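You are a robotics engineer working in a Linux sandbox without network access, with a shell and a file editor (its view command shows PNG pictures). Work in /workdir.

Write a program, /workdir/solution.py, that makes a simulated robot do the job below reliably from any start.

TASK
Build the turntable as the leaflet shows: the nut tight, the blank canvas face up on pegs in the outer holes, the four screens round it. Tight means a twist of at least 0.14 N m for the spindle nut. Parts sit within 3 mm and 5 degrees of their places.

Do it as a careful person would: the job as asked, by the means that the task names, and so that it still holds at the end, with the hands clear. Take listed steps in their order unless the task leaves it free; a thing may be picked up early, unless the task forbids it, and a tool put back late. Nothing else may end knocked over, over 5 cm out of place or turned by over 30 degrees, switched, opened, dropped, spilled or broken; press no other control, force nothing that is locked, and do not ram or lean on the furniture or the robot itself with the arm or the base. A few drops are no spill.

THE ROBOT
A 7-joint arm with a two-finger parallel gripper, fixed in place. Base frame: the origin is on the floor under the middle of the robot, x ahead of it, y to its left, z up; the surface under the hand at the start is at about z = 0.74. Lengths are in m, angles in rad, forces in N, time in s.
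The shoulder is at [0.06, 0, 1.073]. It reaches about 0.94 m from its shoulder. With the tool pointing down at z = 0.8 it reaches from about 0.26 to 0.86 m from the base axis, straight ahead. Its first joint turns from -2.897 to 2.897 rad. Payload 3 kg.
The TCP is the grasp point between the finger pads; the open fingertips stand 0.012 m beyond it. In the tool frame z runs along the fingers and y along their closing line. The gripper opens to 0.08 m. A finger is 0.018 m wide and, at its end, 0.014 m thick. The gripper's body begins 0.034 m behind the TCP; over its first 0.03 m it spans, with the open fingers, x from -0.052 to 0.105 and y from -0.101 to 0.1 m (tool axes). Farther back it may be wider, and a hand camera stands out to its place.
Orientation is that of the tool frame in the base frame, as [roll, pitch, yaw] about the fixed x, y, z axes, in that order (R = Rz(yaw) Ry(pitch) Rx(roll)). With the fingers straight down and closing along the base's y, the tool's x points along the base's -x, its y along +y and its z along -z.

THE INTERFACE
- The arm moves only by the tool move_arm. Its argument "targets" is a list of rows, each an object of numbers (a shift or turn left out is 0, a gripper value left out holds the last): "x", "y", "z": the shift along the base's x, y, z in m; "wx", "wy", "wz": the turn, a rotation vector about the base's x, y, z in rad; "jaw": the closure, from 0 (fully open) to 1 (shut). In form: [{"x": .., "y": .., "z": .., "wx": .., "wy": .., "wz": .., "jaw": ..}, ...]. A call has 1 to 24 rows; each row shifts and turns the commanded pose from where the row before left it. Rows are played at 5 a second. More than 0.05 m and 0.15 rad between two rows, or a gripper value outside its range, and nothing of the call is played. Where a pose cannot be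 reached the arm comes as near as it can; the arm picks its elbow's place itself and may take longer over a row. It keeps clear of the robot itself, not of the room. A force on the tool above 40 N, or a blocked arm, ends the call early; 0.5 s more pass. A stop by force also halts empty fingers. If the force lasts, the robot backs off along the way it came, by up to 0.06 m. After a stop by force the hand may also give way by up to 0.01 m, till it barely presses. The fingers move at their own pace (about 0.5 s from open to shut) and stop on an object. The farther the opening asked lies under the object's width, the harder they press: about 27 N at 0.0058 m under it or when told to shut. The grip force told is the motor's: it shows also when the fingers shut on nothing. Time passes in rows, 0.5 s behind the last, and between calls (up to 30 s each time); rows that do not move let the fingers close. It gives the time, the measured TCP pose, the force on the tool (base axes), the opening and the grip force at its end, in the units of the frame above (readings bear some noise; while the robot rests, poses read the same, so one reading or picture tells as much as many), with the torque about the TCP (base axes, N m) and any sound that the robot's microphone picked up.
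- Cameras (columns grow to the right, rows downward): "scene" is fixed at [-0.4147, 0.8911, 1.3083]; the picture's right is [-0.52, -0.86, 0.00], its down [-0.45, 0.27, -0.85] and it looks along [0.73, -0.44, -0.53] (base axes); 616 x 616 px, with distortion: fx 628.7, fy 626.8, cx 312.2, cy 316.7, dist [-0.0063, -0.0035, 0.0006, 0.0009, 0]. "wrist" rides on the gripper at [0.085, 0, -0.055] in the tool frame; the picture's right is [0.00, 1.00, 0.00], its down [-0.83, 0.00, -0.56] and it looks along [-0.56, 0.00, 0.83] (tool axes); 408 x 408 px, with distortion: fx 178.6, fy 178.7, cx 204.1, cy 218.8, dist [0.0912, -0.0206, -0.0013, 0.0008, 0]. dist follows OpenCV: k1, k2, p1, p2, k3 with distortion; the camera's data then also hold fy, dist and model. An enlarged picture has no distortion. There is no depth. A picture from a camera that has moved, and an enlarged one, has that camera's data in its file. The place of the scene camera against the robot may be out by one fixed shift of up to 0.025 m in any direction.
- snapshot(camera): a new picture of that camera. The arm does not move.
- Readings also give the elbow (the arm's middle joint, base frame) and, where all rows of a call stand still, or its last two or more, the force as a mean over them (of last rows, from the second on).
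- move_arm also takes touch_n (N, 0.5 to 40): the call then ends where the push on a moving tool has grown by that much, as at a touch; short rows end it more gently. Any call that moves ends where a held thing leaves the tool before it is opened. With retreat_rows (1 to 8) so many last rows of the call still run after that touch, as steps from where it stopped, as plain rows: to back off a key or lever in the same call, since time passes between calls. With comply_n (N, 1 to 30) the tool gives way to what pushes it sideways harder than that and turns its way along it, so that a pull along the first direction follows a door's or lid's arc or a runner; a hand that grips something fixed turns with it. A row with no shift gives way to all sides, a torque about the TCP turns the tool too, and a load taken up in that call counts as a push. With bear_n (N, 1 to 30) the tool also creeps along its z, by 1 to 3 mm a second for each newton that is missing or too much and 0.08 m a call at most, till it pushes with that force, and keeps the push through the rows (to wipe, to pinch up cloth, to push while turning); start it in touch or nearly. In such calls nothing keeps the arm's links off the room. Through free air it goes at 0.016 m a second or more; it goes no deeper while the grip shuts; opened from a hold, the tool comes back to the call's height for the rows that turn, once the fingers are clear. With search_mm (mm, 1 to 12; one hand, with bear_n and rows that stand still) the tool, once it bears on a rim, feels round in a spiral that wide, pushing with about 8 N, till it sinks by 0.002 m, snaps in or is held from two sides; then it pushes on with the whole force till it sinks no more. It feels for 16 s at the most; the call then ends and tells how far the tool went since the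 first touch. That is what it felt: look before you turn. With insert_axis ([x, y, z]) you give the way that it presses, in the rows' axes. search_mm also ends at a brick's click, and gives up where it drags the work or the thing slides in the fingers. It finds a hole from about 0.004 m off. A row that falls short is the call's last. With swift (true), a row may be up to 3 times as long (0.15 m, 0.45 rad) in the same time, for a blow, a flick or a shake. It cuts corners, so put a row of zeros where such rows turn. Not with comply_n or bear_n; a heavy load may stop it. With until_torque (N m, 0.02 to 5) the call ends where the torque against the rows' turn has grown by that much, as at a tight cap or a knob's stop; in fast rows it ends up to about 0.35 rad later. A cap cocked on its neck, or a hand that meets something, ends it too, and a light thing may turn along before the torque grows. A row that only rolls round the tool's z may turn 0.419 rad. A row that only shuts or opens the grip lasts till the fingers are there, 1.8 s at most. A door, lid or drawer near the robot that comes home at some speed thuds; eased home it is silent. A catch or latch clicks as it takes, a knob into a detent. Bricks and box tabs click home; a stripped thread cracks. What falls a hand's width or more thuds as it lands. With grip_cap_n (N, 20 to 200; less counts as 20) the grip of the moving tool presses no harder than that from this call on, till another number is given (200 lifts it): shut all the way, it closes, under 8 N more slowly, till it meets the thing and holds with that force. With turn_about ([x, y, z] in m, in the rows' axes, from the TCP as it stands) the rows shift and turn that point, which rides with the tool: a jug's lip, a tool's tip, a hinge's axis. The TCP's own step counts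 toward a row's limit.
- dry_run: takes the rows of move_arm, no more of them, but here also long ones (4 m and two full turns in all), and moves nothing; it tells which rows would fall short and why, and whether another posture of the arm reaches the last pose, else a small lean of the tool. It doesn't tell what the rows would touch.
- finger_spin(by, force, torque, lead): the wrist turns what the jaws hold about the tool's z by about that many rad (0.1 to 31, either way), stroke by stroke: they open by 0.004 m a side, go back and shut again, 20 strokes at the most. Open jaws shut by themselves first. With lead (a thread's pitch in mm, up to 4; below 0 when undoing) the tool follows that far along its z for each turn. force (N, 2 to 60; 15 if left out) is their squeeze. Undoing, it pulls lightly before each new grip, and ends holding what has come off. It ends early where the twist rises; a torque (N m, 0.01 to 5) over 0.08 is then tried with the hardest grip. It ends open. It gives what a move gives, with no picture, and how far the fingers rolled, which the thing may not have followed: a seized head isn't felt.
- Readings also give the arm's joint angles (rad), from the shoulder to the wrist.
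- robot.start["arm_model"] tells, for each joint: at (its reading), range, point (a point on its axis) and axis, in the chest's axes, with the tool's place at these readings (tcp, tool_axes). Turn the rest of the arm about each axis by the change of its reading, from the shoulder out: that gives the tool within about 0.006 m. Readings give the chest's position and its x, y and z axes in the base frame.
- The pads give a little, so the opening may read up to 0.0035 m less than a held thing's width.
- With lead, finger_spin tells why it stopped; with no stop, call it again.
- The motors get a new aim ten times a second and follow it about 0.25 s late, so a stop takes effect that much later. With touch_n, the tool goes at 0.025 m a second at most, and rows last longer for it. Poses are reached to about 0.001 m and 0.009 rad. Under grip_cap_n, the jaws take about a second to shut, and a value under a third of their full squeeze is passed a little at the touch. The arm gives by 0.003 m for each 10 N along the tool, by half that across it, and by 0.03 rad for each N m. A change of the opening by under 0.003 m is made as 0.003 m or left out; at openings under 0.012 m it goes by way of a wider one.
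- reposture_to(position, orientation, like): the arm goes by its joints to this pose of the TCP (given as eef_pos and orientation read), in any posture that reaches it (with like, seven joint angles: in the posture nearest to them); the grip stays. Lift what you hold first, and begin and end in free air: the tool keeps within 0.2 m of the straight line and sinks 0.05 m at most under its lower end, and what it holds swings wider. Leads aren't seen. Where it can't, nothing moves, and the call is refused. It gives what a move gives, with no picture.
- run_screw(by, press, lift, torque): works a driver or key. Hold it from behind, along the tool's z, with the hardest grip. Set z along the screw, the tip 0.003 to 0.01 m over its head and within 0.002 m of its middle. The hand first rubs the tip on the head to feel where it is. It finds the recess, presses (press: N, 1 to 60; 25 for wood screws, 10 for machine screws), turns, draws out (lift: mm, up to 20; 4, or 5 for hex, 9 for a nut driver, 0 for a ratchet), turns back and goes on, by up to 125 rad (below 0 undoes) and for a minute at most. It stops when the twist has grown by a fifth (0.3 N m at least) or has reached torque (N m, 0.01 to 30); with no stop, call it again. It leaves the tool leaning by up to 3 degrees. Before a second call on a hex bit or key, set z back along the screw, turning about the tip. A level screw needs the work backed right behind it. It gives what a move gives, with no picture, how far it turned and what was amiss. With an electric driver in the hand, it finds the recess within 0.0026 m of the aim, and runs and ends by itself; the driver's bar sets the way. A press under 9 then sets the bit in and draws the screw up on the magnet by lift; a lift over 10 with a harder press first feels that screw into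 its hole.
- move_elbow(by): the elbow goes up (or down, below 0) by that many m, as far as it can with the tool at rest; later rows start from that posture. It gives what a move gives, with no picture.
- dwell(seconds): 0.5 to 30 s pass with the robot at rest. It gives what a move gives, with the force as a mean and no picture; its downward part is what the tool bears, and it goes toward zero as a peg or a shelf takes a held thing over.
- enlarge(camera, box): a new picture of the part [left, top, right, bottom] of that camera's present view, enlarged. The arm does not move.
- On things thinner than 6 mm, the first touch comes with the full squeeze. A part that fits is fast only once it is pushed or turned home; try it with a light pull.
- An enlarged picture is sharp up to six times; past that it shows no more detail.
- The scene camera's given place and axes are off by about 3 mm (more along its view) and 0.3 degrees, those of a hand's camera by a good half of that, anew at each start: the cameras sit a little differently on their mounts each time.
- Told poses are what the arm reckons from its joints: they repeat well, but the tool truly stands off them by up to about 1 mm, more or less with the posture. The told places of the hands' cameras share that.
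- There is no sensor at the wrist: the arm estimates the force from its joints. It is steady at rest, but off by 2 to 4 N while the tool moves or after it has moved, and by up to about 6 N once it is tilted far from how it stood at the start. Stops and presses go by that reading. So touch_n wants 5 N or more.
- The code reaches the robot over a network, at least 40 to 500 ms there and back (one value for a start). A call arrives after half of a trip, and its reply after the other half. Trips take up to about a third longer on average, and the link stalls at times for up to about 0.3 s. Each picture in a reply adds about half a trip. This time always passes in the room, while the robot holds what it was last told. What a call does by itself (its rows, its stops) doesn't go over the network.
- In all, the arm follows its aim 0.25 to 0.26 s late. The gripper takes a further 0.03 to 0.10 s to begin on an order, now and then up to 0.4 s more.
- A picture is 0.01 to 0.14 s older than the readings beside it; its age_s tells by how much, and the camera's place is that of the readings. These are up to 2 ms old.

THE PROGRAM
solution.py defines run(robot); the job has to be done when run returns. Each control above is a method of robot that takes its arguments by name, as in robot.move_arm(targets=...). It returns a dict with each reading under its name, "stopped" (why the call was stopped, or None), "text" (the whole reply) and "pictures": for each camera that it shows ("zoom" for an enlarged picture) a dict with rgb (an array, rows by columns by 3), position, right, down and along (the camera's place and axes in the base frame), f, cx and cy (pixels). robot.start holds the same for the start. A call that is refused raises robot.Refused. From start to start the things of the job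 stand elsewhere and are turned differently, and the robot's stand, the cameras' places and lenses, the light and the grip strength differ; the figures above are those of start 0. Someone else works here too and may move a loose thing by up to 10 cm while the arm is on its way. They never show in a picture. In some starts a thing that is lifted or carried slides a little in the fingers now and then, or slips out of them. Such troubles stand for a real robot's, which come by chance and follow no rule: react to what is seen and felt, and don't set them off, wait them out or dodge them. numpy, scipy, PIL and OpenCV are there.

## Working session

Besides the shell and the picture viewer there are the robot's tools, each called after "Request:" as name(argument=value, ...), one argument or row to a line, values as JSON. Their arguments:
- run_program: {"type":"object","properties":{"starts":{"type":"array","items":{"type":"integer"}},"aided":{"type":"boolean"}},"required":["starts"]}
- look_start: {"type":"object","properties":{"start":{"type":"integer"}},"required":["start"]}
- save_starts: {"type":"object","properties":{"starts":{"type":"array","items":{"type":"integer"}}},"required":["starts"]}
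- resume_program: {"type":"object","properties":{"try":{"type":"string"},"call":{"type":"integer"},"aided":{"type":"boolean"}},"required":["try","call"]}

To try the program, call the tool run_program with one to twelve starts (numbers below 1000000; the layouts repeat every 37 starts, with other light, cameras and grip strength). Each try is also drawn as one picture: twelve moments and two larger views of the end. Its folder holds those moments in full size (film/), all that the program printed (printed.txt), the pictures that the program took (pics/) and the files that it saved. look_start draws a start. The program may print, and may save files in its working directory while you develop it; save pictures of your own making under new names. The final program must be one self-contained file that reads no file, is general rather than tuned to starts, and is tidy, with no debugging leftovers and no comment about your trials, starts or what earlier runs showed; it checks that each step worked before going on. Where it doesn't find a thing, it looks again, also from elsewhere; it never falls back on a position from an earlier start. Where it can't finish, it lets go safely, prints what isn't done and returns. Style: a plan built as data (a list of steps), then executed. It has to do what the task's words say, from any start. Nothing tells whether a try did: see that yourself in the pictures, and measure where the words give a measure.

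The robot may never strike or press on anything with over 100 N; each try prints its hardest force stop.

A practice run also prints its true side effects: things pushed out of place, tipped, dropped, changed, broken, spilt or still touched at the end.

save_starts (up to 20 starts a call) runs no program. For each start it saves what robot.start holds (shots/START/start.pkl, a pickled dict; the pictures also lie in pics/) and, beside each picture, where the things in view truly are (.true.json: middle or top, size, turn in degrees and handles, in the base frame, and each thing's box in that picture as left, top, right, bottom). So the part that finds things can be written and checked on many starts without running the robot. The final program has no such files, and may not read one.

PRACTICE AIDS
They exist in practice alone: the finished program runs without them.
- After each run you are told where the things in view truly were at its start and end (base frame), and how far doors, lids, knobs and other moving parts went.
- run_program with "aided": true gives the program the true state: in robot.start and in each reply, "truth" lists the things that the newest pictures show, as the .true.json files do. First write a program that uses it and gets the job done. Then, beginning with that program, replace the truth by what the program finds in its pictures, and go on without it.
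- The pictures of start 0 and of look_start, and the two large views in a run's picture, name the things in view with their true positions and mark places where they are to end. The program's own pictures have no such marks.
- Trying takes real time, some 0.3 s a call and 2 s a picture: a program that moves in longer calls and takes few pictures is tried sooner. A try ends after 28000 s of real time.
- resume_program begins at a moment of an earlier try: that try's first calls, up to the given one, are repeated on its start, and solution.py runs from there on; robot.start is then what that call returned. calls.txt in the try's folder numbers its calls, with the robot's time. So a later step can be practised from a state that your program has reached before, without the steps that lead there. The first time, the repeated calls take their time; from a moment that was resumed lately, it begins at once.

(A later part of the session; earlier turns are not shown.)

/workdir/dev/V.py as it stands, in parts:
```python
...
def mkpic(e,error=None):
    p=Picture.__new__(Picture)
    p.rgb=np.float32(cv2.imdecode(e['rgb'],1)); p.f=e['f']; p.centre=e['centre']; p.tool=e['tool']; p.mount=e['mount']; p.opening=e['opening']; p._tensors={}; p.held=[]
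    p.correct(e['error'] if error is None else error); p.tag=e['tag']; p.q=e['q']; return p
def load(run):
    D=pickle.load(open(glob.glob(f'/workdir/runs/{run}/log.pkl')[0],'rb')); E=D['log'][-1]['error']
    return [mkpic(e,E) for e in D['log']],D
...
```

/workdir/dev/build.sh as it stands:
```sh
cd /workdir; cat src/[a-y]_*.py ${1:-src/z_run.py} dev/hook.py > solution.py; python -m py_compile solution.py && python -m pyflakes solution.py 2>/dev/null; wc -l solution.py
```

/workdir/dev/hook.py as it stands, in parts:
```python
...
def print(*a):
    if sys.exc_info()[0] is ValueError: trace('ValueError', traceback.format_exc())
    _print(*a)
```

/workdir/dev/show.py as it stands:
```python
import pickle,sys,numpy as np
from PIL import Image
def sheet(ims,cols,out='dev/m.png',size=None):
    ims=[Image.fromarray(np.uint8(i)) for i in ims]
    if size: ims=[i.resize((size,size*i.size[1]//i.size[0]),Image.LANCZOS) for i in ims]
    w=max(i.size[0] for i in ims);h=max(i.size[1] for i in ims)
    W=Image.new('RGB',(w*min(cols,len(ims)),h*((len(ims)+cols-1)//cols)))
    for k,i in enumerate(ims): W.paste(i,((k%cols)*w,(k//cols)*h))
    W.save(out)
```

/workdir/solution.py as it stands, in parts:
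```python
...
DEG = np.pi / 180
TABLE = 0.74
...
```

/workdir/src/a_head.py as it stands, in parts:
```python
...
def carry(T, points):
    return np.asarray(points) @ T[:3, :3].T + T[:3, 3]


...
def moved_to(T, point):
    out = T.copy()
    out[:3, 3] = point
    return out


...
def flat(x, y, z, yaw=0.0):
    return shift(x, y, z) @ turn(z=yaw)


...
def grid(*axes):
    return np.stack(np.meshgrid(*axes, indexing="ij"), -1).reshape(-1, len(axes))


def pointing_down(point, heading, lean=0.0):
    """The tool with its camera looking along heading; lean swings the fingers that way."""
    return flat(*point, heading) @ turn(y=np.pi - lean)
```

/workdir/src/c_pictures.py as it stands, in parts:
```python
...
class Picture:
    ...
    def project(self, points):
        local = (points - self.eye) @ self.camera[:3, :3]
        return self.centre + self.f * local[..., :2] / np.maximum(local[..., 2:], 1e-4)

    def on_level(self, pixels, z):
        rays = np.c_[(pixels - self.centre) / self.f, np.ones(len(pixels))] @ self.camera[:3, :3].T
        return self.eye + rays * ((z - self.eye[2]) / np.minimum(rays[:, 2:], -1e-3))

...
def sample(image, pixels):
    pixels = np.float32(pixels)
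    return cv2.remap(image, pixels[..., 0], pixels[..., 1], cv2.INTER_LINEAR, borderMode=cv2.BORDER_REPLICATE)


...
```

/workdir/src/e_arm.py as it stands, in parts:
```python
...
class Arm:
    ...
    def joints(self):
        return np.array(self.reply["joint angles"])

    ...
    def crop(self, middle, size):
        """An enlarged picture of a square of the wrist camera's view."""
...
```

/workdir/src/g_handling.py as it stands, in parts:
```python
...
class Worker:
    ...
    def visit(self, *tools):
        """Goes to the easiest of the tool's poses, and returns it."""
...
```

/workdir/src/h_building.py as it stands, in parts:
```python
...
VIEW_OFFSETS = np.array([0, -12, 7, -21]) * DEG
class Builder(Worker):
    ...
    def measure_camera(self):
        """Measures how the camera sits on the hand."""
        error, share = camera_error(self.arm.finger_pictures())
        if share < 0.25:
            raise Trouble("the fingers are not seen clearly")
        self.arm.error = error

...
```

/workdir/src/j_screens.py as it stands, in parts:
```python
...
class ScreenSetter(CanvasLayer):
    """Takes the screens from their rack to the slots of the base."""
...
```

Request:
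save_starts(
  starts=[220,221,222,223,224,225,226,227,228,229,230,231,232,233,234,235,236,237,238,239],
)

```text
shots/220: start.pkl, pics/000_scene.true.json, pics/000_wrist.true.json
shots/221: start.pkl, pics/000_scene.true.json, pics/000_wrist.true.json
shots/222: start.pkl, pics/000_scene.true.json, pics/000_wrist.true.json
shots/223: start.pkl, pics/000_scene.true.json, pics/000_wrist.true.json
shots/224: start.pkl, pics/000_scene.true.json, pics/000_wrist.true.json
shots/225: start.pkl, pics/000_scene.true.json, pics/000_wrist.true.json
shots/226: start.pkl, pics/000_scene.true.json, pics/000_wrist.true.json
shots/227: start.pkl, pics/000_scene.true.json, pics/000_wrist.true.json
shots/228: start.pkl, pics/000_scene.true.json, pics/000_wrist.true.json
shots/229: start.pkl, pics/000_scene.true.json, pics/000_wrist.true.json
shots/230: start.pkl, pics/000_scene.true.json, pics/000_wrist.true.json
shots/231: start.pkl, pics/000_scene.true.json, pics/000_wrist.true.json
shots/232: start.pkl, pics/000_scene.true.json, pics/000_wrist.true.json
shots/233: start.pkl, pics/000_scene.true.json, pics/000_wrist.true.json
shots/234: start.pkl, pics/000_scene.true.json, pics/000_wrist.true.json
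shots/235: start.pkl, pics/000_scene.true.json, pics/000_wrist.true.json
shots/236: start.pkl, pics/000_scene.true.json, pics/000_wrist.true.json
shots/237: start.pkl, pics/000_scene.true.json, pics/000_wrist.true.json
shots/238: start.pkl, pics/000_scene.true.json, pics/000_wrist.true.json
shots/239: start.pkl, pics/000_scene.true.json, pics/000_wrist.true.json
```

Request:
save_starts(
  starts=[240,241,242,243,244,245,246,247,248,249,250,251,252,253,254,255,256,257,258,259],
)

```text
shots/240: start.pkl, pics/000_scene.true.json, pics/000_wrist.true.json
shots/241: start.pkl, pics/000_scene.true.json, pics/000_wrist.true.json
shots/242: start.pkl, pics/000_scene.true.json, pics/000_wrist.true.json
shots/243: start.pkl, pics/000_scene.true.json, pics/000_wrist.true.json
shots/244: start.pkl, pics/000_scene.true.json, pics/000_wrist.true.json
shots/245: start.pkl, pics/000_scene.true.json, pics/000_wrist.true.json
shots/246: start.pkl, pics/000_scene.true.json, pics/000_wrist.true.json
shots/247: start.pkl, pics/000_scene.true.json, pics/000_wrist.true.json
shots/248: start.pkl, pics/000_scene.true.json, pics/000_wrist.true.json
shots/249: start.pkl, pics/000_scene.true.json, pics/000_wrist.true.json
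shots/250: start.pkl, pics/000_scene.true.json, pics/000_wrist.true.json
shots/251: start.pkl, pics/000_scene.true.json, pics/000_wrist.true.json
shots/252: start.pkl, pics/000_scene.true.json, pics/000_wrist.true.json
shots/253: start.pkl, pics/000_scene.true.json, pics/000_wrist.true.json
shots/254: start.pkl, pics/000_scene.true.json, pics/000_wrist.true.json
shots/255: start.pkl, pics/000_scene.true.json, pics/000_wrist.true.json
shots/256: start.pkl, pics/000_scene.true.json, pics/000_wrist.true.json
shots/257: start.pkl, pics/000_scene.true.json, pics/000_wrist.true.json
shots/258: start.pkl, pics/000_scene.true.json, pics/000_wrist.true.json
shots/259: start.pkl, pics/000_scene.true.json, pics/000_wrist.true.json
```

Request:
save_starts(
  starts=[260,261,262,263,264,265,266,267,268,269,270,271,272,273,274,275,276,277,278,279],
)

```text
shots/260: start.pkl, pics/000_scene.true.json, pics/000_wrist.true.json
shots/261: start.pkl, pics/000_scene.true.json, pics/000_wrist.true.json
shots/262: start.pkl, pics/000_scene.true.json, pics/000_wrist.true.json
shots/263: start.pkl, pics/000_scene.true.json, pics/000_wrist.true.json
shots/264: start.pkl, pics/000_scene.true.json, pics/000_wrist.true.json
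shots/265: start.pkl, pics/000_scene.true.json, pics/000_wrist.true.json
shots/266: start.pkl, pics/000_scene.true.json, pics/000_wrist.true.json
shots/267: start.pkl, pics/000_scene.true.json, pics/000_wrist.true.json
shots/268: start.pkl, pics/000_scene.true.json, pics/000_wrist.true.json
shots/269: start.pkl, pics/000_scene.true.json, pics/000_wrist.true.json
shots/270: start.pkl, pics/000_scene.true.json, pics/000_wrist.true.json
shots/271: start.pkl, pics/000_scene.true.json, pics/000_wrist.true.json
shots/272: start.pkl, pics/000_scene.true.json, pics/000_wrist.true.json
shots/273: start.pkl, pics/000_scene.true.json, pics/000_wrist.true.json
shots/274: start.pkl, pics/000_scene.true.json, pics/000_wrist.true.json
shots/275: start.pkl, pics/000_scene.true.json, pics/000_wrist.true.json
shots/276: start.pkl, pics/000_scene.true.json, pics/000_wrist.true.json
shots/277: start.pkl, pics/000_scene.true.json, pics/000_wrist.true.json
shots/278: start.pkl, pics/000_scene.true.json, pics/000_wrist.true.json
shots/279: start.pkl, pics/000_scene.true.json, pics/000_wrist.true.json
```

Request:
save_starts(
  starts=[280,281,282,283,284,285,286,287,288,289,290,291,292,293,294,295,296,297,298,299],
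)

```text
shots/280: start.pkl, pics/000_scene.true.json, pics/000_wrist.true.json
shots/281: start.pkl, pics/000_scene.true.json, pics/000_wrist.true.json
shots/282: start.pkl, pics/000_scene.true.json, pics/000_wrist.true.json
shots/283: start.pkl, pics/000_scene.true.json, pics/000_wrist.true.json
shots/284: start.pkl, pics/000_scene.true.json, pics/000_wrist.true.json
shots/285: start.pkl, pics/000_scene.true.json, pics/000_wrist.true.json
shots/286: start.pkl, pics/000_scene.true.json, pics/000_wrist.true.json
shots/287: start.pkl, pics/000_scene.true.json, pics/000_wrist.true.json
shots/288: start.pkl, pics/000_scene.true.json, pics/000_wrist.true.json
shots/289: start.pkl, pics/000_scene.true.json, pics/000_wrist.true.json
shots/290: start.pkl, pics/000_scene.true.json, pics/000_wrist.true.json
shots/291: start.pkl, pics/000_scene.true.json, pics/000_wrist.true.json
shots/292: start.pkl, pics/000_scene.true.json, pics/000_wrist.true.json
shots/293: start.pkl, pics/000_scene.true.json, pics/000_wrist.true.json
shots/294: start.pkl, pics/000_scene.true.json, pics/000_wrist.true.json
shots/295: start.pkl, pics/000_scene.true.json, pics/000_wrist.true.json
shots/296: start.pkl, pics/000_scene.true.json, pics/000_wrist.true.json
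shots/297: start.pkl, pics/000_scene.true.json, pics/000_wrist.true.json
shots/298: start.pkl, pics/000_scene.true.json, pics/000_wrist.true.json
shots/299: start.pkl, pics/000_scene.true.json, pics/000_wrist.true.json
```

```bash
cd /workdir; cat > dev/expo.py <<'E'
import cv2,glob,sys,numpy as np,re
R={}; F={}
for f in glob.glob('runs/*/pics/000_wrist.png')+glob.glob('shots/*/pics/000_wrist.png'):
    s=int(re.search(r'(\d+)/pics',f).group(1))
    if s in R: continue
    raw=cv2.imread(f); im=cv2.blur(raw,(3,3)); F[s]=f; L=np.log(np.float32(im)+3)
    g=np.float32(raw[...,1]); lap=np.abs(cv2.Laplacian(g,-1)); gr=np.hypot(cv2.Sobel(g,-1,1,0),cv2.Sobel(g,-1,0,1))
    R[s]=dict(sat=(im.max(2)>=252).mean(),mean=im.mean(),warm=np.median(L[...,2]-L[...,0]),purple=np.median(L[...,2]+L[...,0]-2*L[...,1]),noise=np.percentile(lap,50),sharp=np.percentile(gr,99.7)/im.mean())
print(len(R)); ims=[]
for k in ('sat','mean','warm','purple','noise','sharp'):
    o=sorted(R,key=lambda s:R[s][k]); print(k,[(s,round(float(R[s][k]),2)) for s in o[:6]],[(s,round(float(R[s][k]),2)) for s in o[-8:]])
    for s in o[:3]+o[-3:]:
        im=cv2.resize(cv2.imread(F[s])[:272],(300,200),interpolation=cv2.INTER_AREA); cv2.putText(im,f'{k} {s}',(4,20),0,.7,(0,255,255),2); ims.append(im)
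cv2.imwrite('dev/m.png',np.vstack([np.hstack(ims[k:k+6]) for k in range(0,36,6)]))
E
python dev/expo.py
```

```text
182
sat [(70, 0.0), (97, 0.0), (72, 0.0), (104, 0.0), (64, 0.0), (81, 0.0)] [(209, 0.06), (9, 0.08), (213, 0.09), (88, 0.09), (94, 0.1), (106, 0.11), (238, 0.13), (10, 0.21)]
mean [(216, 81.06), (222, 84.74), (251, 93.31), (64, 95.73), (98, 100.06), (1, 100.87)] [(208, 151.05), (15, 151.24), (292, 153.1), (31, 154.56), (238, 164.33), (106, 166.41), (9, 167.97), (10, 179.01)]
warm [(93, -0.06), (230, 0.01), (77, 0.03), (254, 0.03), (263, 0.03), (76, 0.04)] [(64, 0.32), (34, 0.32), (233, 0.32), (28, 0.33), (282, 0.34), (72, 0.34), (83, 0.35), (102, 0.38)]
purple [(9, -0.13), (278, -0.12), (85, -0.12), (231, -0.11), (93, -0.11), (286, -0.1)] [(214, 0.01), (97, 0.02), (3, 0.02), (18, 0.02), (260, 0.03), (261, 0.03), (74, 0.03), (2, 0.04)]
noise [(71, 2.0), (97, 2.0), (72, 2.0), (74, 2.0), (92, 2.0), (91, 2.0)] [(207, 6.0), (217, 6.0), (200, 6.0), (24, 6.0), (20, 6.0), (232, 6.0), (1, 6.0), (45, 7.0)]
sharp [(242, 2.45), (233, 2.46), (12, 2.54), (264, 2.61), (275, 2.67), (43, 2.67)] [(218, 4.58), (222, 4.61), (215, 4.76), (216, 4.77), (248, 4.79), (64, 4.84), (246, 4.86), (200, 4.9)]
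```

View /workdir/dev/m.png

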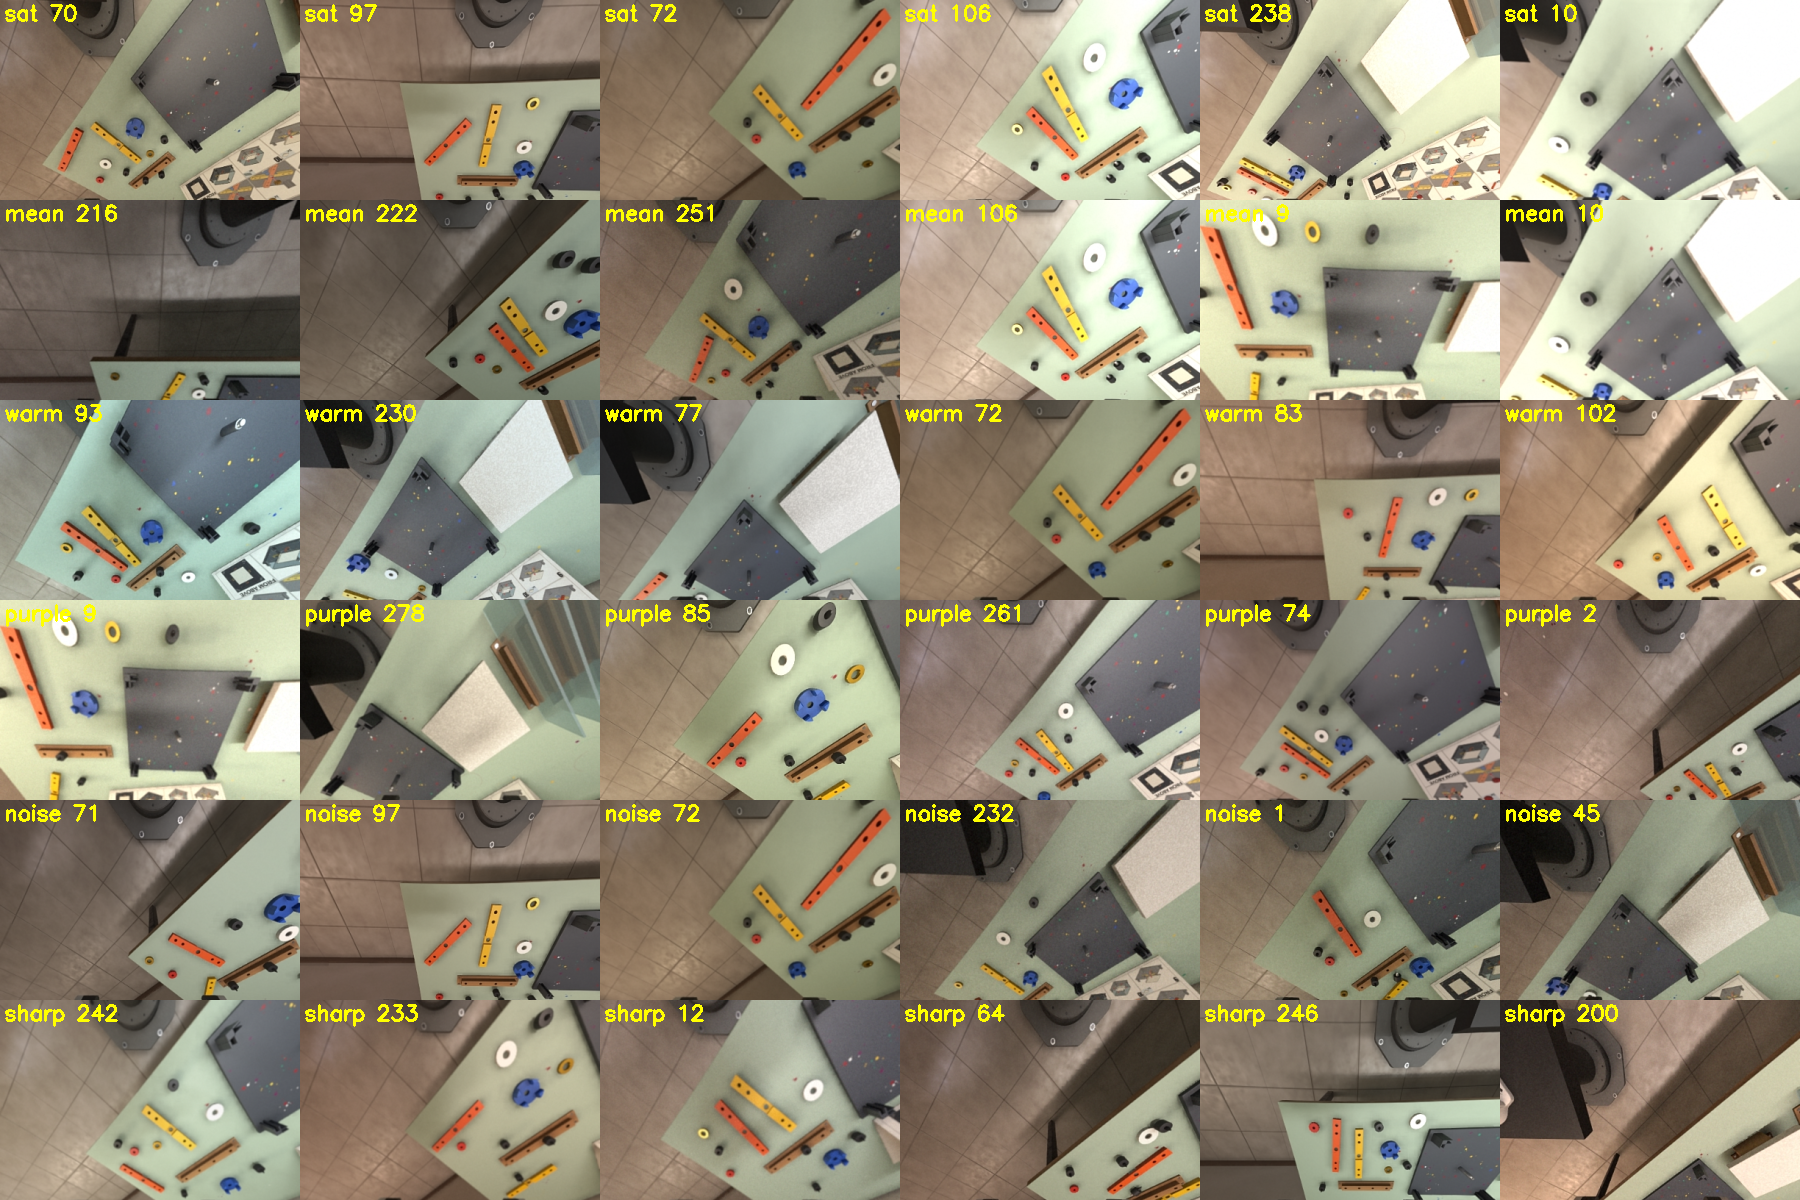

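```bash
cd /workdir; cat > /tmp/r.py <<'E'


def run(robot):
    b = ScreenSetter(robot); b.measure_camera(); EXTRA['snaps'] = []; EXTRA['views'] = []
    for offset in VIEW_OFFSETS[:2]:
        azimuths = np.array([95, 52, 9, -34]) * DEG + offset
        for azimuth in azimuths[::1 if b.arm.joints[0] > 0.5 else -1]:
            above = moved_to(flat(0, 0, 0, azimuth), (*b.arm.chain.shoulder[:2], TABLE + 0.455))
            b.visit(pointing_down(carry(above, (0.45, 0, 0)), azimuth))
            tiles = b.arm.tiles()
            wide = [b.arm.crop((204, 204), 408), b.arm.crop((136, 136), 272), b.arm.crop((272, 136), 272)]
            EXTRA['views'].append(([p.n for p in tiles], [p.n for p in wide]))
            EXTRA['snaps'].append(robot.snapshot(camera='wrist')['pictures']['wrist'])
E
sh dev/build.sh /tmp/r.py; python -c "import solution"
```

```text
2026 solution.py
```

Request:
run_program(
  starts=[10,106,238,9,216,222,242,233,213,292],
  aided=true,
)

```text
start 10: the program ran to its end; ended at 75 s after 106 calls; force stops 0; side effects: none; picture: runs/042_start10/film.png
truly, at the start (base frame, m): turntable base middle [0.351, 0.509, 0.776], turned -46.0 degrees; slide ring middle [0.324, 0.249, 0.746], turned 34.0 degrees; hub middle [0.49, 0.321, 0.756], turned 161.0 degrees; yellow arm middle [0.503, 0.216, 0.747], turned 41.0 degrees; orange arm middle [0.699, 0.115, 0.747], turned 23.0 degrees; brass collar middle [0.526, 0.034, 0.744], turned -67.0 degrees; canvas peg middle [0.216, 0.355, 0.763], turned 62.0 degrees; canvas peg middle [0.638, 0.417, 0.763], turned -20.0 degrees; canvas peg middle [0.727, 0.444, 0.763], turned -134.0 degrees; canvas peg middle [0.72, 0.306, 0.763], turned 19.0 degrees; blank canvas middle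 [0.144, 0.631, 0.798], turned -45.0 degrees; splash screen middle [-0.008, 0.783, 0.799], turned 45.0 degrees; splash screen middle [0.015, 0.76, 0.799], turned 45.0 degrees; splash screen middle [0.039, 0.736, 0.799], turned 45.0 degrees; splash screen middle [0.06, 0.715, 0.799], turned 45.0 degrees; spindle nut middle [0.75, 0.354, 0.748], turned 146.0 degrees
truly, at the end (base frame, m): turntable base middle [0.351, 0.509, 0.776], turned -46.0 degrees; slide ring middle [0.324, 0.249, 0.746], turned 34.0 degrees; hub middle [0.49, 0.321, 0.756], turned 161.0 degrees; yellow arm middle [0.503, 0.216, 0.747], turned 41.0 degrees; orange arm middle [0.699, 0.115, 0.747], turned 23.0 degrees; brass collar middle [0.526, 0.034, 0.744], turned -67.0 degrees; canvas peg middle [0.216, 0.355, 0.763], turned 62.0 degrees; canvas peg middle [0.638, 0.417, 0.763], turned -20.0 degrees; canvas peg middle [0.727, 0.444, 0.763], turned -134.0 degrees; canvas peg middle [0.72, 0.306, 0.763], turned 19.0 degrees; blank canvas middle [0.144, 0.631, 0.798], turned -45.0 degrees; splash screen middle [-0.008, 0.783, 0.799], turned 45.0 degrees; splash screen middle [0.015, 0.76, 0.799], turned 45.0 degrees; splash screen middle [0.039, 0.736, 0.799], turned 45.0 degrees; splash screen middle [0.06, 0.715, 0.799], turned 45.0 degrees; spindle nut middle [0.75, 0.354, 0.748], turned 146.0 degrees

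start 106: the program ran to its end; ended at 57 s after 105 calls; force stops 0; side effects: none; picture: runs/042_start106/film.png
truly, at the start (base frame, m): turntable base middle [0.413, 0.431, 0.776], turned -136.0 degrees; slide ring middle [0.445, 0.156, 0.746], turned -122.0 degrees; hub middle [0.51, 0.236, 0.756], turned -126.0 degrees; yellow arm middle [0.543, 0.112, 0.747], turned 33.0 degrees; orange arm middle [0.614, 0.08, 0.747], turned 43.0 degrees; brass collar middle [0.593, -0.023, 0.744], turned 11.0 degrees; canvas peg middle [0.676, 0.341, 0.763], turned 21.0 degrees; canvas peg middle [0.714, 0.287, 0.752], turned 137.0 degrees; canvas peg middle [0.77, 0.277, 0.752], turned 135.0 degrees; canvas peg middle [0.708, 0.017, 0.763], turned -5.0 degrees; blank canvas middle [0.214, 0.561, 0.798], turned -45.0 degrees; splash screen middle [0.063, 0.712, 0.799], turned 45.0 degrees; splash screen middle [0.086, 0.689, 0.799], turned 45.0 degrees; splash screen middle [0.11, 0.665, 0.799], turned 45.0 degrees; splash screen middle [0.131, 0.644, 0.799], turned 45.0 degrees; spindle nut middle [0.764, 0.12, 0.748], turned -126.0 degrees
truly, at the end (base frame, m): turntable base middle [0.413, 0.431, 0.776], turned -136.0 degrees; slide ring middle [0.445, 0.156, 0.746], turned -122.0 degrees; hub middle [0.51, 0.236, 0.756], turned -126.0 degrees; yellow arm middle [0.543, 0.112, 0.747], turned 33.0 degrees; orange arm middle [0.614, 0.08, 0.747], turned 43.0 degrees; brass collar middle [0.593, -0.023, 0.744], turned 11.0 degrees; canvas peg middle [0.676, 0.341, 0.763], turned 21.0 degrees; canvas peg middle [0.714, 0.287, 0.752], turned 137.0 degrees; canvas peg middle [0.77, 0.277, 0.752], turned 135.0 degrees; canvas peg middle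 [0.708, 0.017, 0.763], turned -5.0 degrees; blank canvas middle [0.214, 0.561, 0.798], turned -45.0 degrees; splash screen middle [0.063, 0.712, 0.799], turned 45.0 degrees; splash screen middle [0.086, 0.689, 0.799], turned 45.0 degrees; splash screen middle [0.11, 0.665, 0.799], turned 45.0 degrees; splash screen middle [0.131, 0.644, 0.799], turned 45.0 degrees; spindle nut middle [0.764, 0.12, 0.748], turned -126.0 degrees

start 238: the program ran to its end; ended at 40 s after 105 calls; force stops 0; side effects: none; picture: runs/042_start238/film.png
truly, at the start (base frame, m): turntable base middle [0.401, 0.372, 0.776], turned -47.0 degrees; slide ring middle [0.714, 0.063, 0.746], turned -158.0 degrees; hub middle [0.552, 0.229, 0.756], turned -86.0 degrees; yellow arm middle [0.563, 0.121, 0.747], turned 47.0 degrees; orange arm middle [0.607, 0.091, 0.747], turned 45.0 degrees; brass collar middle [0.633, -0.067, 0.744], turned 86.0 degrees; canvas peg middle [0.592, 0.433, 0.763], turned 27.0 degrees; canvas peg middle [0.675, 0.42, 0.763], turned -80.0 degrees; canvas peg middle [0.759, 0.332, 0.763], turned 69.0 degrees; canvas peg middle [0.585, -0.044, 0.763], turned 139.0 degrees; blank canvas middle [0.214, 0.561, 0.798], turned -45.0 degrees; splash screen middle [0.063, 0.712, 0.799], turned 45.0 degrees; splash screen middle [0.086, 0.689, 0.799], turned 45.0 degrees; splash screen middle [0.11, 0.665, 0.799], turned 45.0 degrees; splash screen middle [0.131, 0.644, 0.799], turned 45.0 degrees; spindle nut middle [0.656, 0.024, 0.748], turned 133.0 degrees
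truly, at the end (base frame, m): turntable base middle [0.401, 0.372, 0.776], turned -47.0 degrees; slide ring middle [0.714, 0.063, 0.746], turned -158.0 degrees; hub middle [0.552, 0.229, 0.756], turned -86.0 degrees; yellow arm middle [0.563, 0.121, 0.747], turned 47.0 degrees; orange arm middle [0.607, 0.091, 0.747], turned 45.0 degrees; brass collar middle [0.633, -0.067, 0.744], turned 86.0 degrees; canvas peg middle [0.592, 0.433, 0.763], turned 27.0 degrees; canvas peg middle [0.675, 0.42, 0.763], turned -80.0 degrees; canvas peg middle [0.759, 0.332, 0.763], turned 69.0 degrees; canvas peg middle [0.585, -0.044, 0.763], turned 139.0 degrees; blank canvas middle [0.214, 0.561, 0.798], turned -45.0 degrees; splash screen middle [0.063, 0.712, 0.799], turned 45.0 degrees; splash screen middle [0.086, 0.689, 0.799], turned 45.0 degrees; splash screen middle [0.11, 0.665, 0.799], turned 45.0 degrees; splash screen middle [0.131, 0.644, 0.799], turned 45.0 degrees; spindle nut middle [0.656, 0.024, 0.748], turned 133.0 degrees

start 9: the program ran to its end; ended at 59 s after 105 calls; force stops 0; side effects: none; picture: runs/042_start9/film.png
truly, at the start (base frame, m): turntable base middle [0.538, 0.147, 0.776], turned 88.0 degrees; slide ring middle [0.342, -0.089, 0.746], turned -84.0 degrees; hub middle [0.467, -0.089, 0.756], turned -20.0 degrees; yellow arm middle [0.783, -0.288, 0.747], turned 157.0 degrees; orange arm middle [0.437, -0.2, 0.747], turned -5.0 degrees; brass collar middle [0.341, 0.0, 0.744], turned -174.0 degrees; canvas peg middle [0.347, 0.113, 0.763], turned 13.0 degrees; canvas peg middle [0.717, -0.166, 0.763], turned -111.0 degrees; canvas peg middle [0.608, -0.187, 0.772], turned -90.0 degrees; canvas peg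 middle [0.449, -0.27, 0.763], turned 154.0 degrees; blank canvas middle [0.498, 0.395, 0.798], turned -90.0 degrees; splash screen middle [0.498, 0.609, 0.799], turned 0.0 degrees; splash screen middle [0.498, 0.577, 0.799], turned 0.0 degrees; splash screen middle [0.498, 0.543, 0.799], turned 0.0 degrees; splash screen middle [0.498, 0.513, 0.799], turned 0.0 degrees; spindle nut middle [0.38, -0.331, 0.748], turned 1.0 degrees
truly, at the end (base frame, m): turntable base middle [0.538, 0.147, 0.776], turned 88.0 degrees; slide ring middle [0.342, -0.089, 0.746], turned -84.0 degrees; hub middle [0.467, -0.089, 0.756], turned -20.0 degrees; yellow arm middle [0.783, -0.288, 0.747], turned 157.0 degrees; orange arm middle [0.437, -0.2, 0.747], turned -5.0 degrees; brass collar middle [0.341, 0.0, 0.744], turned -174.0 degrees; canvas peg middle [0.347, 0.113, 0.763], turned 13.0 degrees; canvas peg middle [0.717, -0.166, 0.763], turned -111.0 degrees; canvas peg middle [0.608, -0.187, 0.772], turned -90.0 degrees; canvas peg middle [0.449, -0.27, 0.763], turned 154.0 degrees; blank canvas middle [0.498, 0.395, 0.798], turned -90.0 degrees; splash screen middle [0.498, 0.609, 0.799], turned 0.0 degrees; splash screen middle [0.498, 0.577, 0.799], turned 0.0 degrees; splash screen middle [0.498, 0.543, 0.799], turned 0.0 degrees; splash screen middle [0.498, 0.513, 0.799], turned 0.0 degrees; spindle nut middle [0.38, -0.331, 0.748], turned 1.0 degrees

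start 216: the program ran to its end; ended at 51 s after 105 calls; force stops 0; side effects: none; picture: runs/042_start216/film.png
truly, at the start (base frame, m): turntable base middle [0.635, -0.025, 0.776], turned 0.0 degrees; slide ring middle [0.573, -0.232, 0.746], turned -61.0 degrees; hub middle [0.663, -0.217, 0.756], turned -179.0 degrees; yellow arm middle [0.579, -0.331, 0.747], turned -21.0 degrees; orange arm middle [0.746, -0.528, 0.747], turned -7.0 degrees; brass collar middle [0.501, -0.503, 0.744], turned -168.0 degrees; canvas peg middle [0.498, -0.236, 0.763], turned 54.0 degrees; canvas peg middle [0.758, -0.283, 0.772], turned -90.0 degrees; canvas peg middle [0.758, -0.337, 0.772], turned -90.0 degrees; canvas peg middle [0.86, -0.391, 0.763], turned -136.0 degrees; blank canvas middle [0.648, 0.245, 0.798], turned -90.0 degrees; splash screen middle [0.648, 0.459, 0.799], turned 0.0 degrees; splash screen middle [0.648, 0.427, 0.799], turned 0.0 degrees; splash screen middle [0.648, 0.393, 0.799], turned 0.0 degrees; splash screen middle [0.648, 0.363, 0.799], turned 0.0 degrees; spindle nut middle [0.698, -0.449, 0.748], turned 157.0 degrees
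truly, at the end (base frame, m): turntable base middle [0.635, -0.025, 0.776], turned 0.0 degrees; slide ring middle [0.573, -0.232, 0.746], turned -61.0 degrees; hub middle [0.663, -0.217, 0.756], turned -179.0 degrees; yellow arm middle [0.579, -0.331, 0.747], turned -21.0 degrees; orange arm middle [0.746, -0.528, 0.747], turned -7.0 degrees; brass collar middle [0.501, -0.503, 0.744], turned -168.0 degrees; canvas peg middle [0.498, -0.236, 0.763], turned 54.0 degrees; canvas peg middle [0.758, -0.283, 0.772], turned -90.0 degrees; canvas peg middle [0.758, -0.337, 0.772], turned -90.0 degrees; canvas peg middle [0.86, -0.391, 0.763], turned -136.0 degrees; blank canvas middle [0.648, 0.245, 0.798], turned -90.0 degrees; splash screen middle [0.648, 0.459, 0.799], turned 0.0 degrees; splash screen middle [0.648, 0.427, 0.799], turned 0.0 degrees; splash screen middle [0.648, 0.393, 0.799], turned 0.0 degrees; splash screen middle [0.648, 0.363, 0.799], turned 0.0 degrees; spindle nut middle [0.698, -0.449, 0.748], turned 157.0 degrees

start 222: the program ran to its end; ended at 47 s after 105 calls; force stops 0; side effects: none; picture: runs/042_start222/film.png
truly, at the start (base frame, m): turntable base middle [0.369, 0.457, 0.776], turned -46.0 degrees; slide ring middle [0.48, 0.196, 0.746], turned -50.0 degrees; hub middle [0.51, 0.266, 0.756], turned -142.0 degrees; yellow arm middle [0.525, 0.147, 0.747], turned 45.0 degrees; orange arm middle [0.581, 0.132, 0.747], turned 45.0 degrees; brass collar middle [0.653, 0.103, 0.744], turned -114.0 degrees; canvas peg middle [0.399, 0.215, 0.763], turned -146.0 degrees; canvas peg middle [0.39, 0.159, 0.763], turned 123.0 degrees; canvas peg middle [0.735, 0.268, 0.752], turned 136.0 degrees; canvas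 peg middle [0.614, -0.034, 0.763], turned -145.0 degrees; blank canvas middle [0.179, 0.596, 0.798], turned -45.0 degrees; splash screen middle [0.028, 0.747, 0.799], turned 45.0 degrees; splash screen middle [0.05, 0.725, 0.799], turned 45.0 degrees; splash screen middle [0.074, 0.701, 0.799], turned 45.0 degrees; splash screen middle [0.095, 0.68, 0.799], turned 45.0 degrees; spindle nut middle [0.609, 0.044, 0.748], turned 77.0 degrees
truly, at the end (base frame, m): turntable base middle [0.369, 0.457, 0.776], turned -46.0 degrees; slide ring middle [0.48, 0.196, 0.746], turned -50.0 degrees; hub middle [0.51, 0.266, 0.756], turned -142.0 degrees; yellow arm middle [0.525, 0.147, 0.747], turned 45.0 degrees; orange arm middle [0.581, 0.132, 0.747], turned 45.0 degrees; brass collar middle [0.653, 0.103, 0.744], turned -114.0 degrees; canvas peg middle [0.399, 0.215, 0.763], turned -146.0 degrees; canvas peg middle [0.39, 0.159, 0.763], turned 123.0 degrees; canvas peg middle [0.735, 0.268, 0.752], turned 136.0 degrees; canvas peg middle [0.614, -0.034, 0.763], turned -145.0 degrees; blank canvas middle [0.179, 0.596, 0.798], turned -45.0 degrees; splash screen middle [0.028, 0.747, 0.799], turned 45.0 degrees; splash screen middle [0.05, 0.725, 0.799], turned 45.0 degrees; splash screen middle [0.074, 0.701, 0.799], turned 45.0 degrees; splash screen middle [0.095, 0.68, 0.799], turned 45.0 degrees; spindle nut middle [0.609, 0.044, 0.748], turned 77.0 degrees

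start 242: the program ran to its end; ended at 69 s after 105 calls; force stops 0; side effects: none; picture: runs/042_start242/film.png
truly, at the start (base frame, m): turntable base middle [0.273, 0.405, 0.776], turned -45.0 degrees; slide ring middle [0.41, 0.265, 0.746], turned -64.0 degrees; hub middle [0.672, 0.39, 0.756], turned 34.0 degrees; yellow arm middle [0.456, 0.154, 0.747], turned 52.0 degrees; orange arm middle [0.65, 0.067, 0.747], turned -129.0 degrees; brass collar middle [0.509, 0.116, 0.744], turned -138.0 degrees; canvas peg middle [0.345, 0.147, 0.763], turned -21.0 degrees; canvas peg middle [0.586, 0.447, 0.763], turned -16.0 degrees; canvas peg middle [0.495, -0.003, 0.763], turned -29.0 degrees; canvas peg middle [0.71, 0.226, 0.763], turned -43.0 degrees; blank canvas middle [0.108, 0.596, 0.798], turned -45.0 degrees; splash screen middle [-0.043, 0.747, 0.799], turned 45.0 degrees; splash screen middle [-0.02, 0.725, 0.799], turned 45.0 degrees; splash screen middle [0.004, 0.701, 0.799], turned 45.0 degrees; splash screen middle [0.025, 0.68, 0.799], turned 45.0 degrees; spindle nut middle [0.528, 0.042, 0.748], turned -176.0 degrees
truly, at the end (base frame, m): turntable base middle [0.273, 0.405, 0.776], turned -45.0 degrees; slide ring middle [0.41, 0.265, 0.746], turned -64.0 degrees; hub middle [0.672, 0.39, 0.756], turned 34.0 degrees; yellow arm middle [0.456, 0.154, 0.747], turned 52.0 degrees; orange arm middle [0.65, 0.067, 0.747], turned -129.0 degrees; brass collar middle [0.509, 0.116, 0.744], turned -138.0 degrees; canvas peg middle [0.345, 0.147, 0.763], turned -21.0 degrees; canvas peg middle [0.586, 0.447, 0.763], turned -16.0 degrees; canvas peg middle [0.495, -0.003, 0.763], turned -29.0 degrees; canvas peg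 middle [0.71, 0.226, 0.763], turned -43.0 degrees; blank canvas middle [0.108, 0.596, 0.798], turned -45.0 degrees; splash screen middle [-0.043, 0.747, 0.799], turned 45.0 degrees; splash screen middle [-0.02, 0.725, 0.799], turned 45.0 degrees; splash screen middle [0.004, 0.701, 0.799], turned 45.0 degrees; splash screen middle [0.025, 0.68, 0.799], turned 45.0 degrees; spindle nut middle [0.528, 0.042, 0.748], turned -176.0 degrees

start 233: the program ran to its end; ended at 52 s after 105 calls; force stops 0; side effects: none; picture: runs/042_start233/film.png
truly, at the start (base frame, m): turntable base middle [0.274, 0.495, 0.776], turned -42.0 degrees; slide ring middle [0.367, 0.21, 0.746], turned 57.0 degrees; hub middle [0.439, 0.278, 0.756], turned 134.0 degrees; yellow arm middle [0.744, 0.391, 0.747], turned 143.0 degrees; orange arm middle [0.531, 0.105, 0.747], turned -44.0 degrees; brass collar middle [0.39, 0.348, 0.744], turned -92.0 degrees; canvas peg middle [0.32, 0.26, 0.763], turned -83.0 degrees; canvas peg middle [0.559, 0.371, 0.772], turned -45.0 degrees; canvas peg middle [0.574, 0.257, 0.763], turned 180.0 degrees; canvas peg middle [0.707, 0.337, 0.763], turned -27.0 degrees; blank canvas middle [0.108, 0.667, 0.798], turned -45.0 degrees; splash screen middle [-0.043, 0.818, 0.799], turned 45.0 degrees; splash screen middle [-0.02, 0.795, 0.799], turned 45.0 degrees; splash screen middle [0.004, 0.771, 0.799], turned 45.0 degrees; splash screen middle [0.025, 0.75, 0.799], turned 45.0 degrees; spindle nut middle [0.588, 0.126, 0.748], turned -22.0 degrees
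truly, at the end (base frame, m): turntable base middle [0.274, 0.495, 0.776], turned -42.0 degrees; slide ring middle [0.367, 0.21, 0.746], turned 57.0 degrees; hub middle [0.439, 0.278, 0.756], turned 134.0 degrees; yellow arm middle [0.744, 0.391, 0.747], turned 143.0 degrees; orange arm middle [0.531, 0.105, 0.747], turned -44.0 degrees; brass collar middle [0.39, 0.348, 0.744], turned -92.0 degrees; canvas peg middle [0.32, 0.26, 0.763], turned -83.0 degrees; canvas peg middle [0.559, 0.371, 0.772], turned -45.0 degrees; canvas peg middle [0.574, 0.257, 0.763], turned 180.0 degrees; canvas peg middle [0.707, 0.337, 0.763], turned -27.0 degrees; blank canvas middle [0.108, 0.667, 0.798], turned -45.0 degrees; splash screen middle [-0.043, 0.818, 0.799], turned 45.0 degrees; splash screen middle [-0.02, 0.795, 0.799], turned 45.0 degrees; splash screen middle [0.004, 0.771, 0.799], turned 45.0 degrees; splash screen middle [0.025, 0.75, 0.799], turned 45.0 degrees; spindle nut middle [0.588, 0.126, 0.748], turned -22.0 degrees

start 213: the program ran to its end; ended at 67 s after 105 calls; force stops 0; side effects: none; picture: runs/042_start213/film.png
truly, at the start (base frame, m): turntable base middle [0.323, 0.474, 0.776], turned -42.0 degrees; slide ring middle [0.635, 0.463, 0.746], turned 96.0 degrees; hub middle [0.674, 0.181, 0.756], turned 6.0 degrees; yellow arm middle [0.479, 0.318, 0.747], turned 42.0 degrees; orange arm middle [0.549, 0.207, 0.747], turned 32.0 degrees; brass collar middle [0.587, 0.15, 0.744], turned 111.0 degrees; canvas peg middle [0.551, 0.524, 0.763], turned -30.0 degrees; canvas peg middle [0.556, 0.304, 0.763], turned 37.0 degrees; canvas peg middle [0.668, 0.333, 0.772], turned -45.0 degrees; canvas peg middle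 [0.793, 0.386, 0.763], turned 85.0 degrees; blank canvas middle [0.179, 0.667, 0.798], turned -45.0 degrees; splash screen middle [0.028, 0.818, 0.799], turned 45.0 degrees; splash screen middle [0.05, 0.795, 0.799], turned 45.0 degrees; splash screen middle [0.074, 0.771, 0.799], turned 45.0 degrees; splash screen middle [0.095, 0.75, 0.799], turned 45.0 degrees; spindle nut middle [0.611, 0.027, 0.748], turned -101.0 degrees
truly, at the end (base frame, m): turntable base middle [0.323, 0.474, 0.776], turned -42.0 degrees; slide ring middle [0.635, 0.463, 0.746], turned 96.0 degrees; hub middle [0.674, 0.181, 0.756], turned 6.0 degrees; yellow arm middle [0.479, 0.318, 0.747], turned 42.0 degrees; orange arm middle [0.549, 0.207, 0.747], turned 32.0 degrees; brass collar middle [0.587, 0.15, 0.744], turned 111.0 degrees; canvas peg middle [0.551, 0.524, 0.763], turned -30.0 degrees; canvas peg middle [0.556, 0.304, 0.763], turned 37.0 degrees; canvas peg middle [0.668, 0.333, 0.772], turned -45.0 degrees; canvas peg middle [0.793, 0.386, 0.763], turned 85.0 degrees; blank canvas middle [0.179, 0.667, 0.798], turned -45.0 degrees; splash screen middle [0.028, 0.818, 0.799], turned 45.0 degrees; splash screen middle [0.05, 0.795, 0.799], turned 45.0 degrees; splash screen middle [0.074, 0.771, 0.799], turned 45.0 degrees; splash screen middle [0.095, 0.75, 0.799], turned 45.0 degrees; spindle nut middle [0.611, 0.027, 0.748], turned -101.0 degrees

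start 292: the program ran to its end; ended at 38 s after 105 calls; force stops 0; side effects: none; picture: runs/042_start292/film.png
truly, at the start (base frame, m): turntable base middle [0.309, 0.463, 0.776], turned -47.0 degrees; slide ring middle [0.57, 0.149, 0.746], turned 174.0 degrees; hub middle [0.429, 0.269, 0.756], turned -109.0 degrees; yellow arm middle [0.49, 0.207, 0.747], turned 45.0 degrees; orange arm middle [0.518, 0.036, 0.747], turned 145.0 degrees; brass collar middle [0.528, 0.316, 0.744], turned 110.0 degrees; canvas peg middle [0.463, 0.361, 0.763], turned -70.0 degrees; canvas peg middle [0.61, 0.36, 0.763], turned 107.0 degrees; canvas peg middle [0.633, 0.298, 0.772], turned -45.0 degrees; canvas peg middle [0.598, 0.224, 0.763], turned -12.0 degrees; blank canvas middle [0.144, 0.631, 0.798], turned -45.0 degrees; splash screen middle [-0.008, 0.783, 0.799], turned 45.0 degrees; splash screen middle [0.015, 0.76, 0.799], turned 45.0 degrees; splash screen middle [0.039, 0.736, 0.799], turned 45.0 degrees; splash screen middle [0.06, 0.715, 0.799], turned 45.0 degrees; spindle nut middle [0.648, 0.112, 0.748], turned 40.0 degrees
truly, at the end (base frame, m): turntable base middle [0.309, 0.463, 0.776], turned -47.0 degrees; slide ring middle [0.57, 0.149, 0.746], turned 174.0 degrees; hub middle [0.429, 0.269, 0.756], turned -109.0 degrees; yellow arm middle [0.49, 0.207, 0.747], turned 45.0 degrees; orange arm middle [0.518, 0.036, 0.747], turned 145.0 degrees; brass collar middle [0.528, 0.316, 0.744], turned 110.0 degrees; canvas peg middle [0.463, 0.361, 0.763], turned -70.0 degrees; canvas peg middle [0.61, 0.36, 0.763], turned 107.0 degrees; canvas peg middle [0.633, 0.298, 0.772], turned -45.0 degrees; canvas peg middle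 [0.598, 0.224, 0.763], turned -12.0 degrees; blank canvas middle [0.144, 0.631, 0.798], turned -45.0 degrees; splash screen middle [-0.008, 0.783, 0.799], turned 45.0 degrees; splash screen middle [0.015, 0.76, 0.799], turned 45.0 degrees; splash screen middle [0.039, 0.736, 0.799], turned 45.0 degrees; splash screen middle [0.06, 0.715, 0.799], turned 45.0 degrees; spindle nut middle [0.648, 0.112, 0.748], turned 40.0 degrees
```

```bash
cd /workdir; cat > /tmp/t_gain.py <<'E'
exec(open('dev/V.py').read())
rows=[]
for s in (10,106,216):
  D=pickle.load(open(f'runs/042_start{s}/log.pkl','rb'))
  for v,(tiles,wide) in enumerate(D['views'][:4]):
    W=mkpic(D['log'][wide[0]]); o=[]
    for n in tiles+wide[1:]:
        p=mkpic(D['log'][n]); px=grid(*[np.linspace(10,len(p.rgb)-10,40)]*2); pts=p.on_level(px,TABLE)
        a=sample(cv2.blur(p.rgb,(7,7)),px[None])[0]; b=sample(cv2.blur(W.rgb,(3,3)),W.project(pts)[None])[0]
        ok=(a<240)&(b<240)&(b>40); o.append(f'{b.mean():.0f}:{np.median(a[ok]/b[ok]):.2f}')
    print(s,v,W.rgb.shape,f'snap {D["snaps"][v]["rgb"].mean():.0f} wide {W.rgb.mean():.0f}',*o)
    if s!=216 and v in (1,2): rows+=[D['snaps'][v]['rgb']]+[np.uint8(mkpic(D['log'][n]).rgb) for n in wide]
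sheet(rows,4,size=380)
E
OMP_NUM_THREADS=1 python /tmp/t_gain.py
```

```text
10 0 (408, 408, 3) snap 164 wide 176 179:0.93 174:0.96 155:0.99 201:0.84 172:1.05 150:0.95 180:1.02 170:1.01
10 1 (408, 408, 3) snap 167 wide 187 211:0.97 190:0.92 185:0.91 170:1.01 215:0.93 214:0.88 190:0.90 197:1.03
10 2 (408, 408, 3) snap 163 wide 165 159:1.04 182:1.11 166:0.98 182:1.09 182:1.13 179:1.03 171:1.06 176:0.97
10 3 (408, 408, 3) snap 145 wide 143 132:1.00 141:0.97 143:1.06 173:0.98 169:1.02 147:1.01 149:0.97 158:1.07
106 0 (408, 408, 3) snap 157 wide 196 184:0.95 202:0.95 201:0.93 227:0.91 202:0.95 214:0.98 205:0.94 212:0.93
106 1 (408, 408, 3) snap 173 wide 205 211:0.97 231:1.00 213:0.97 231:0.86 206:1.00 212:1.00 221:0.91 217:0.99
106 2 (408, 408, 3) snap 189 wide 212 231:0.88 229:0.87 216:0.95 196:1.00 248:0.83 237:0.88 220:0.92 226:0.91
106 3 (408, 408, 3) snap 166 wide 209 195:1.03 222:0.93 193:0.99 223:0.82 230:0.99 192:1.04 211:0.96 210:0.98
216 0 (408, 408, 3) snap 96 wide 101 93:1.03 101:1.05 99:0.99 126:1.02 113:1.03 121:1.01 106:0.94 116:1.00
216 1 (408, 408, 3) snap 115 wide 110 106:1.08 117:1.13 103:1.20 126:1.16 119:1.12 141:1.09 114:1.04 124:1.04
216 2 (408, 408, 3) snap 108 wide 127 114:0.93 174:0.90 118:1.02 137:0.94 135:0.99 104:0.92 139:0.92 125:0.97
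216 3 (408, 408, 3) snap 94 wide 99 62:1.06 108:1.02 129:0.97 127:0.94 102:0.92 94:0.92 104:0.85 109:1.02
```

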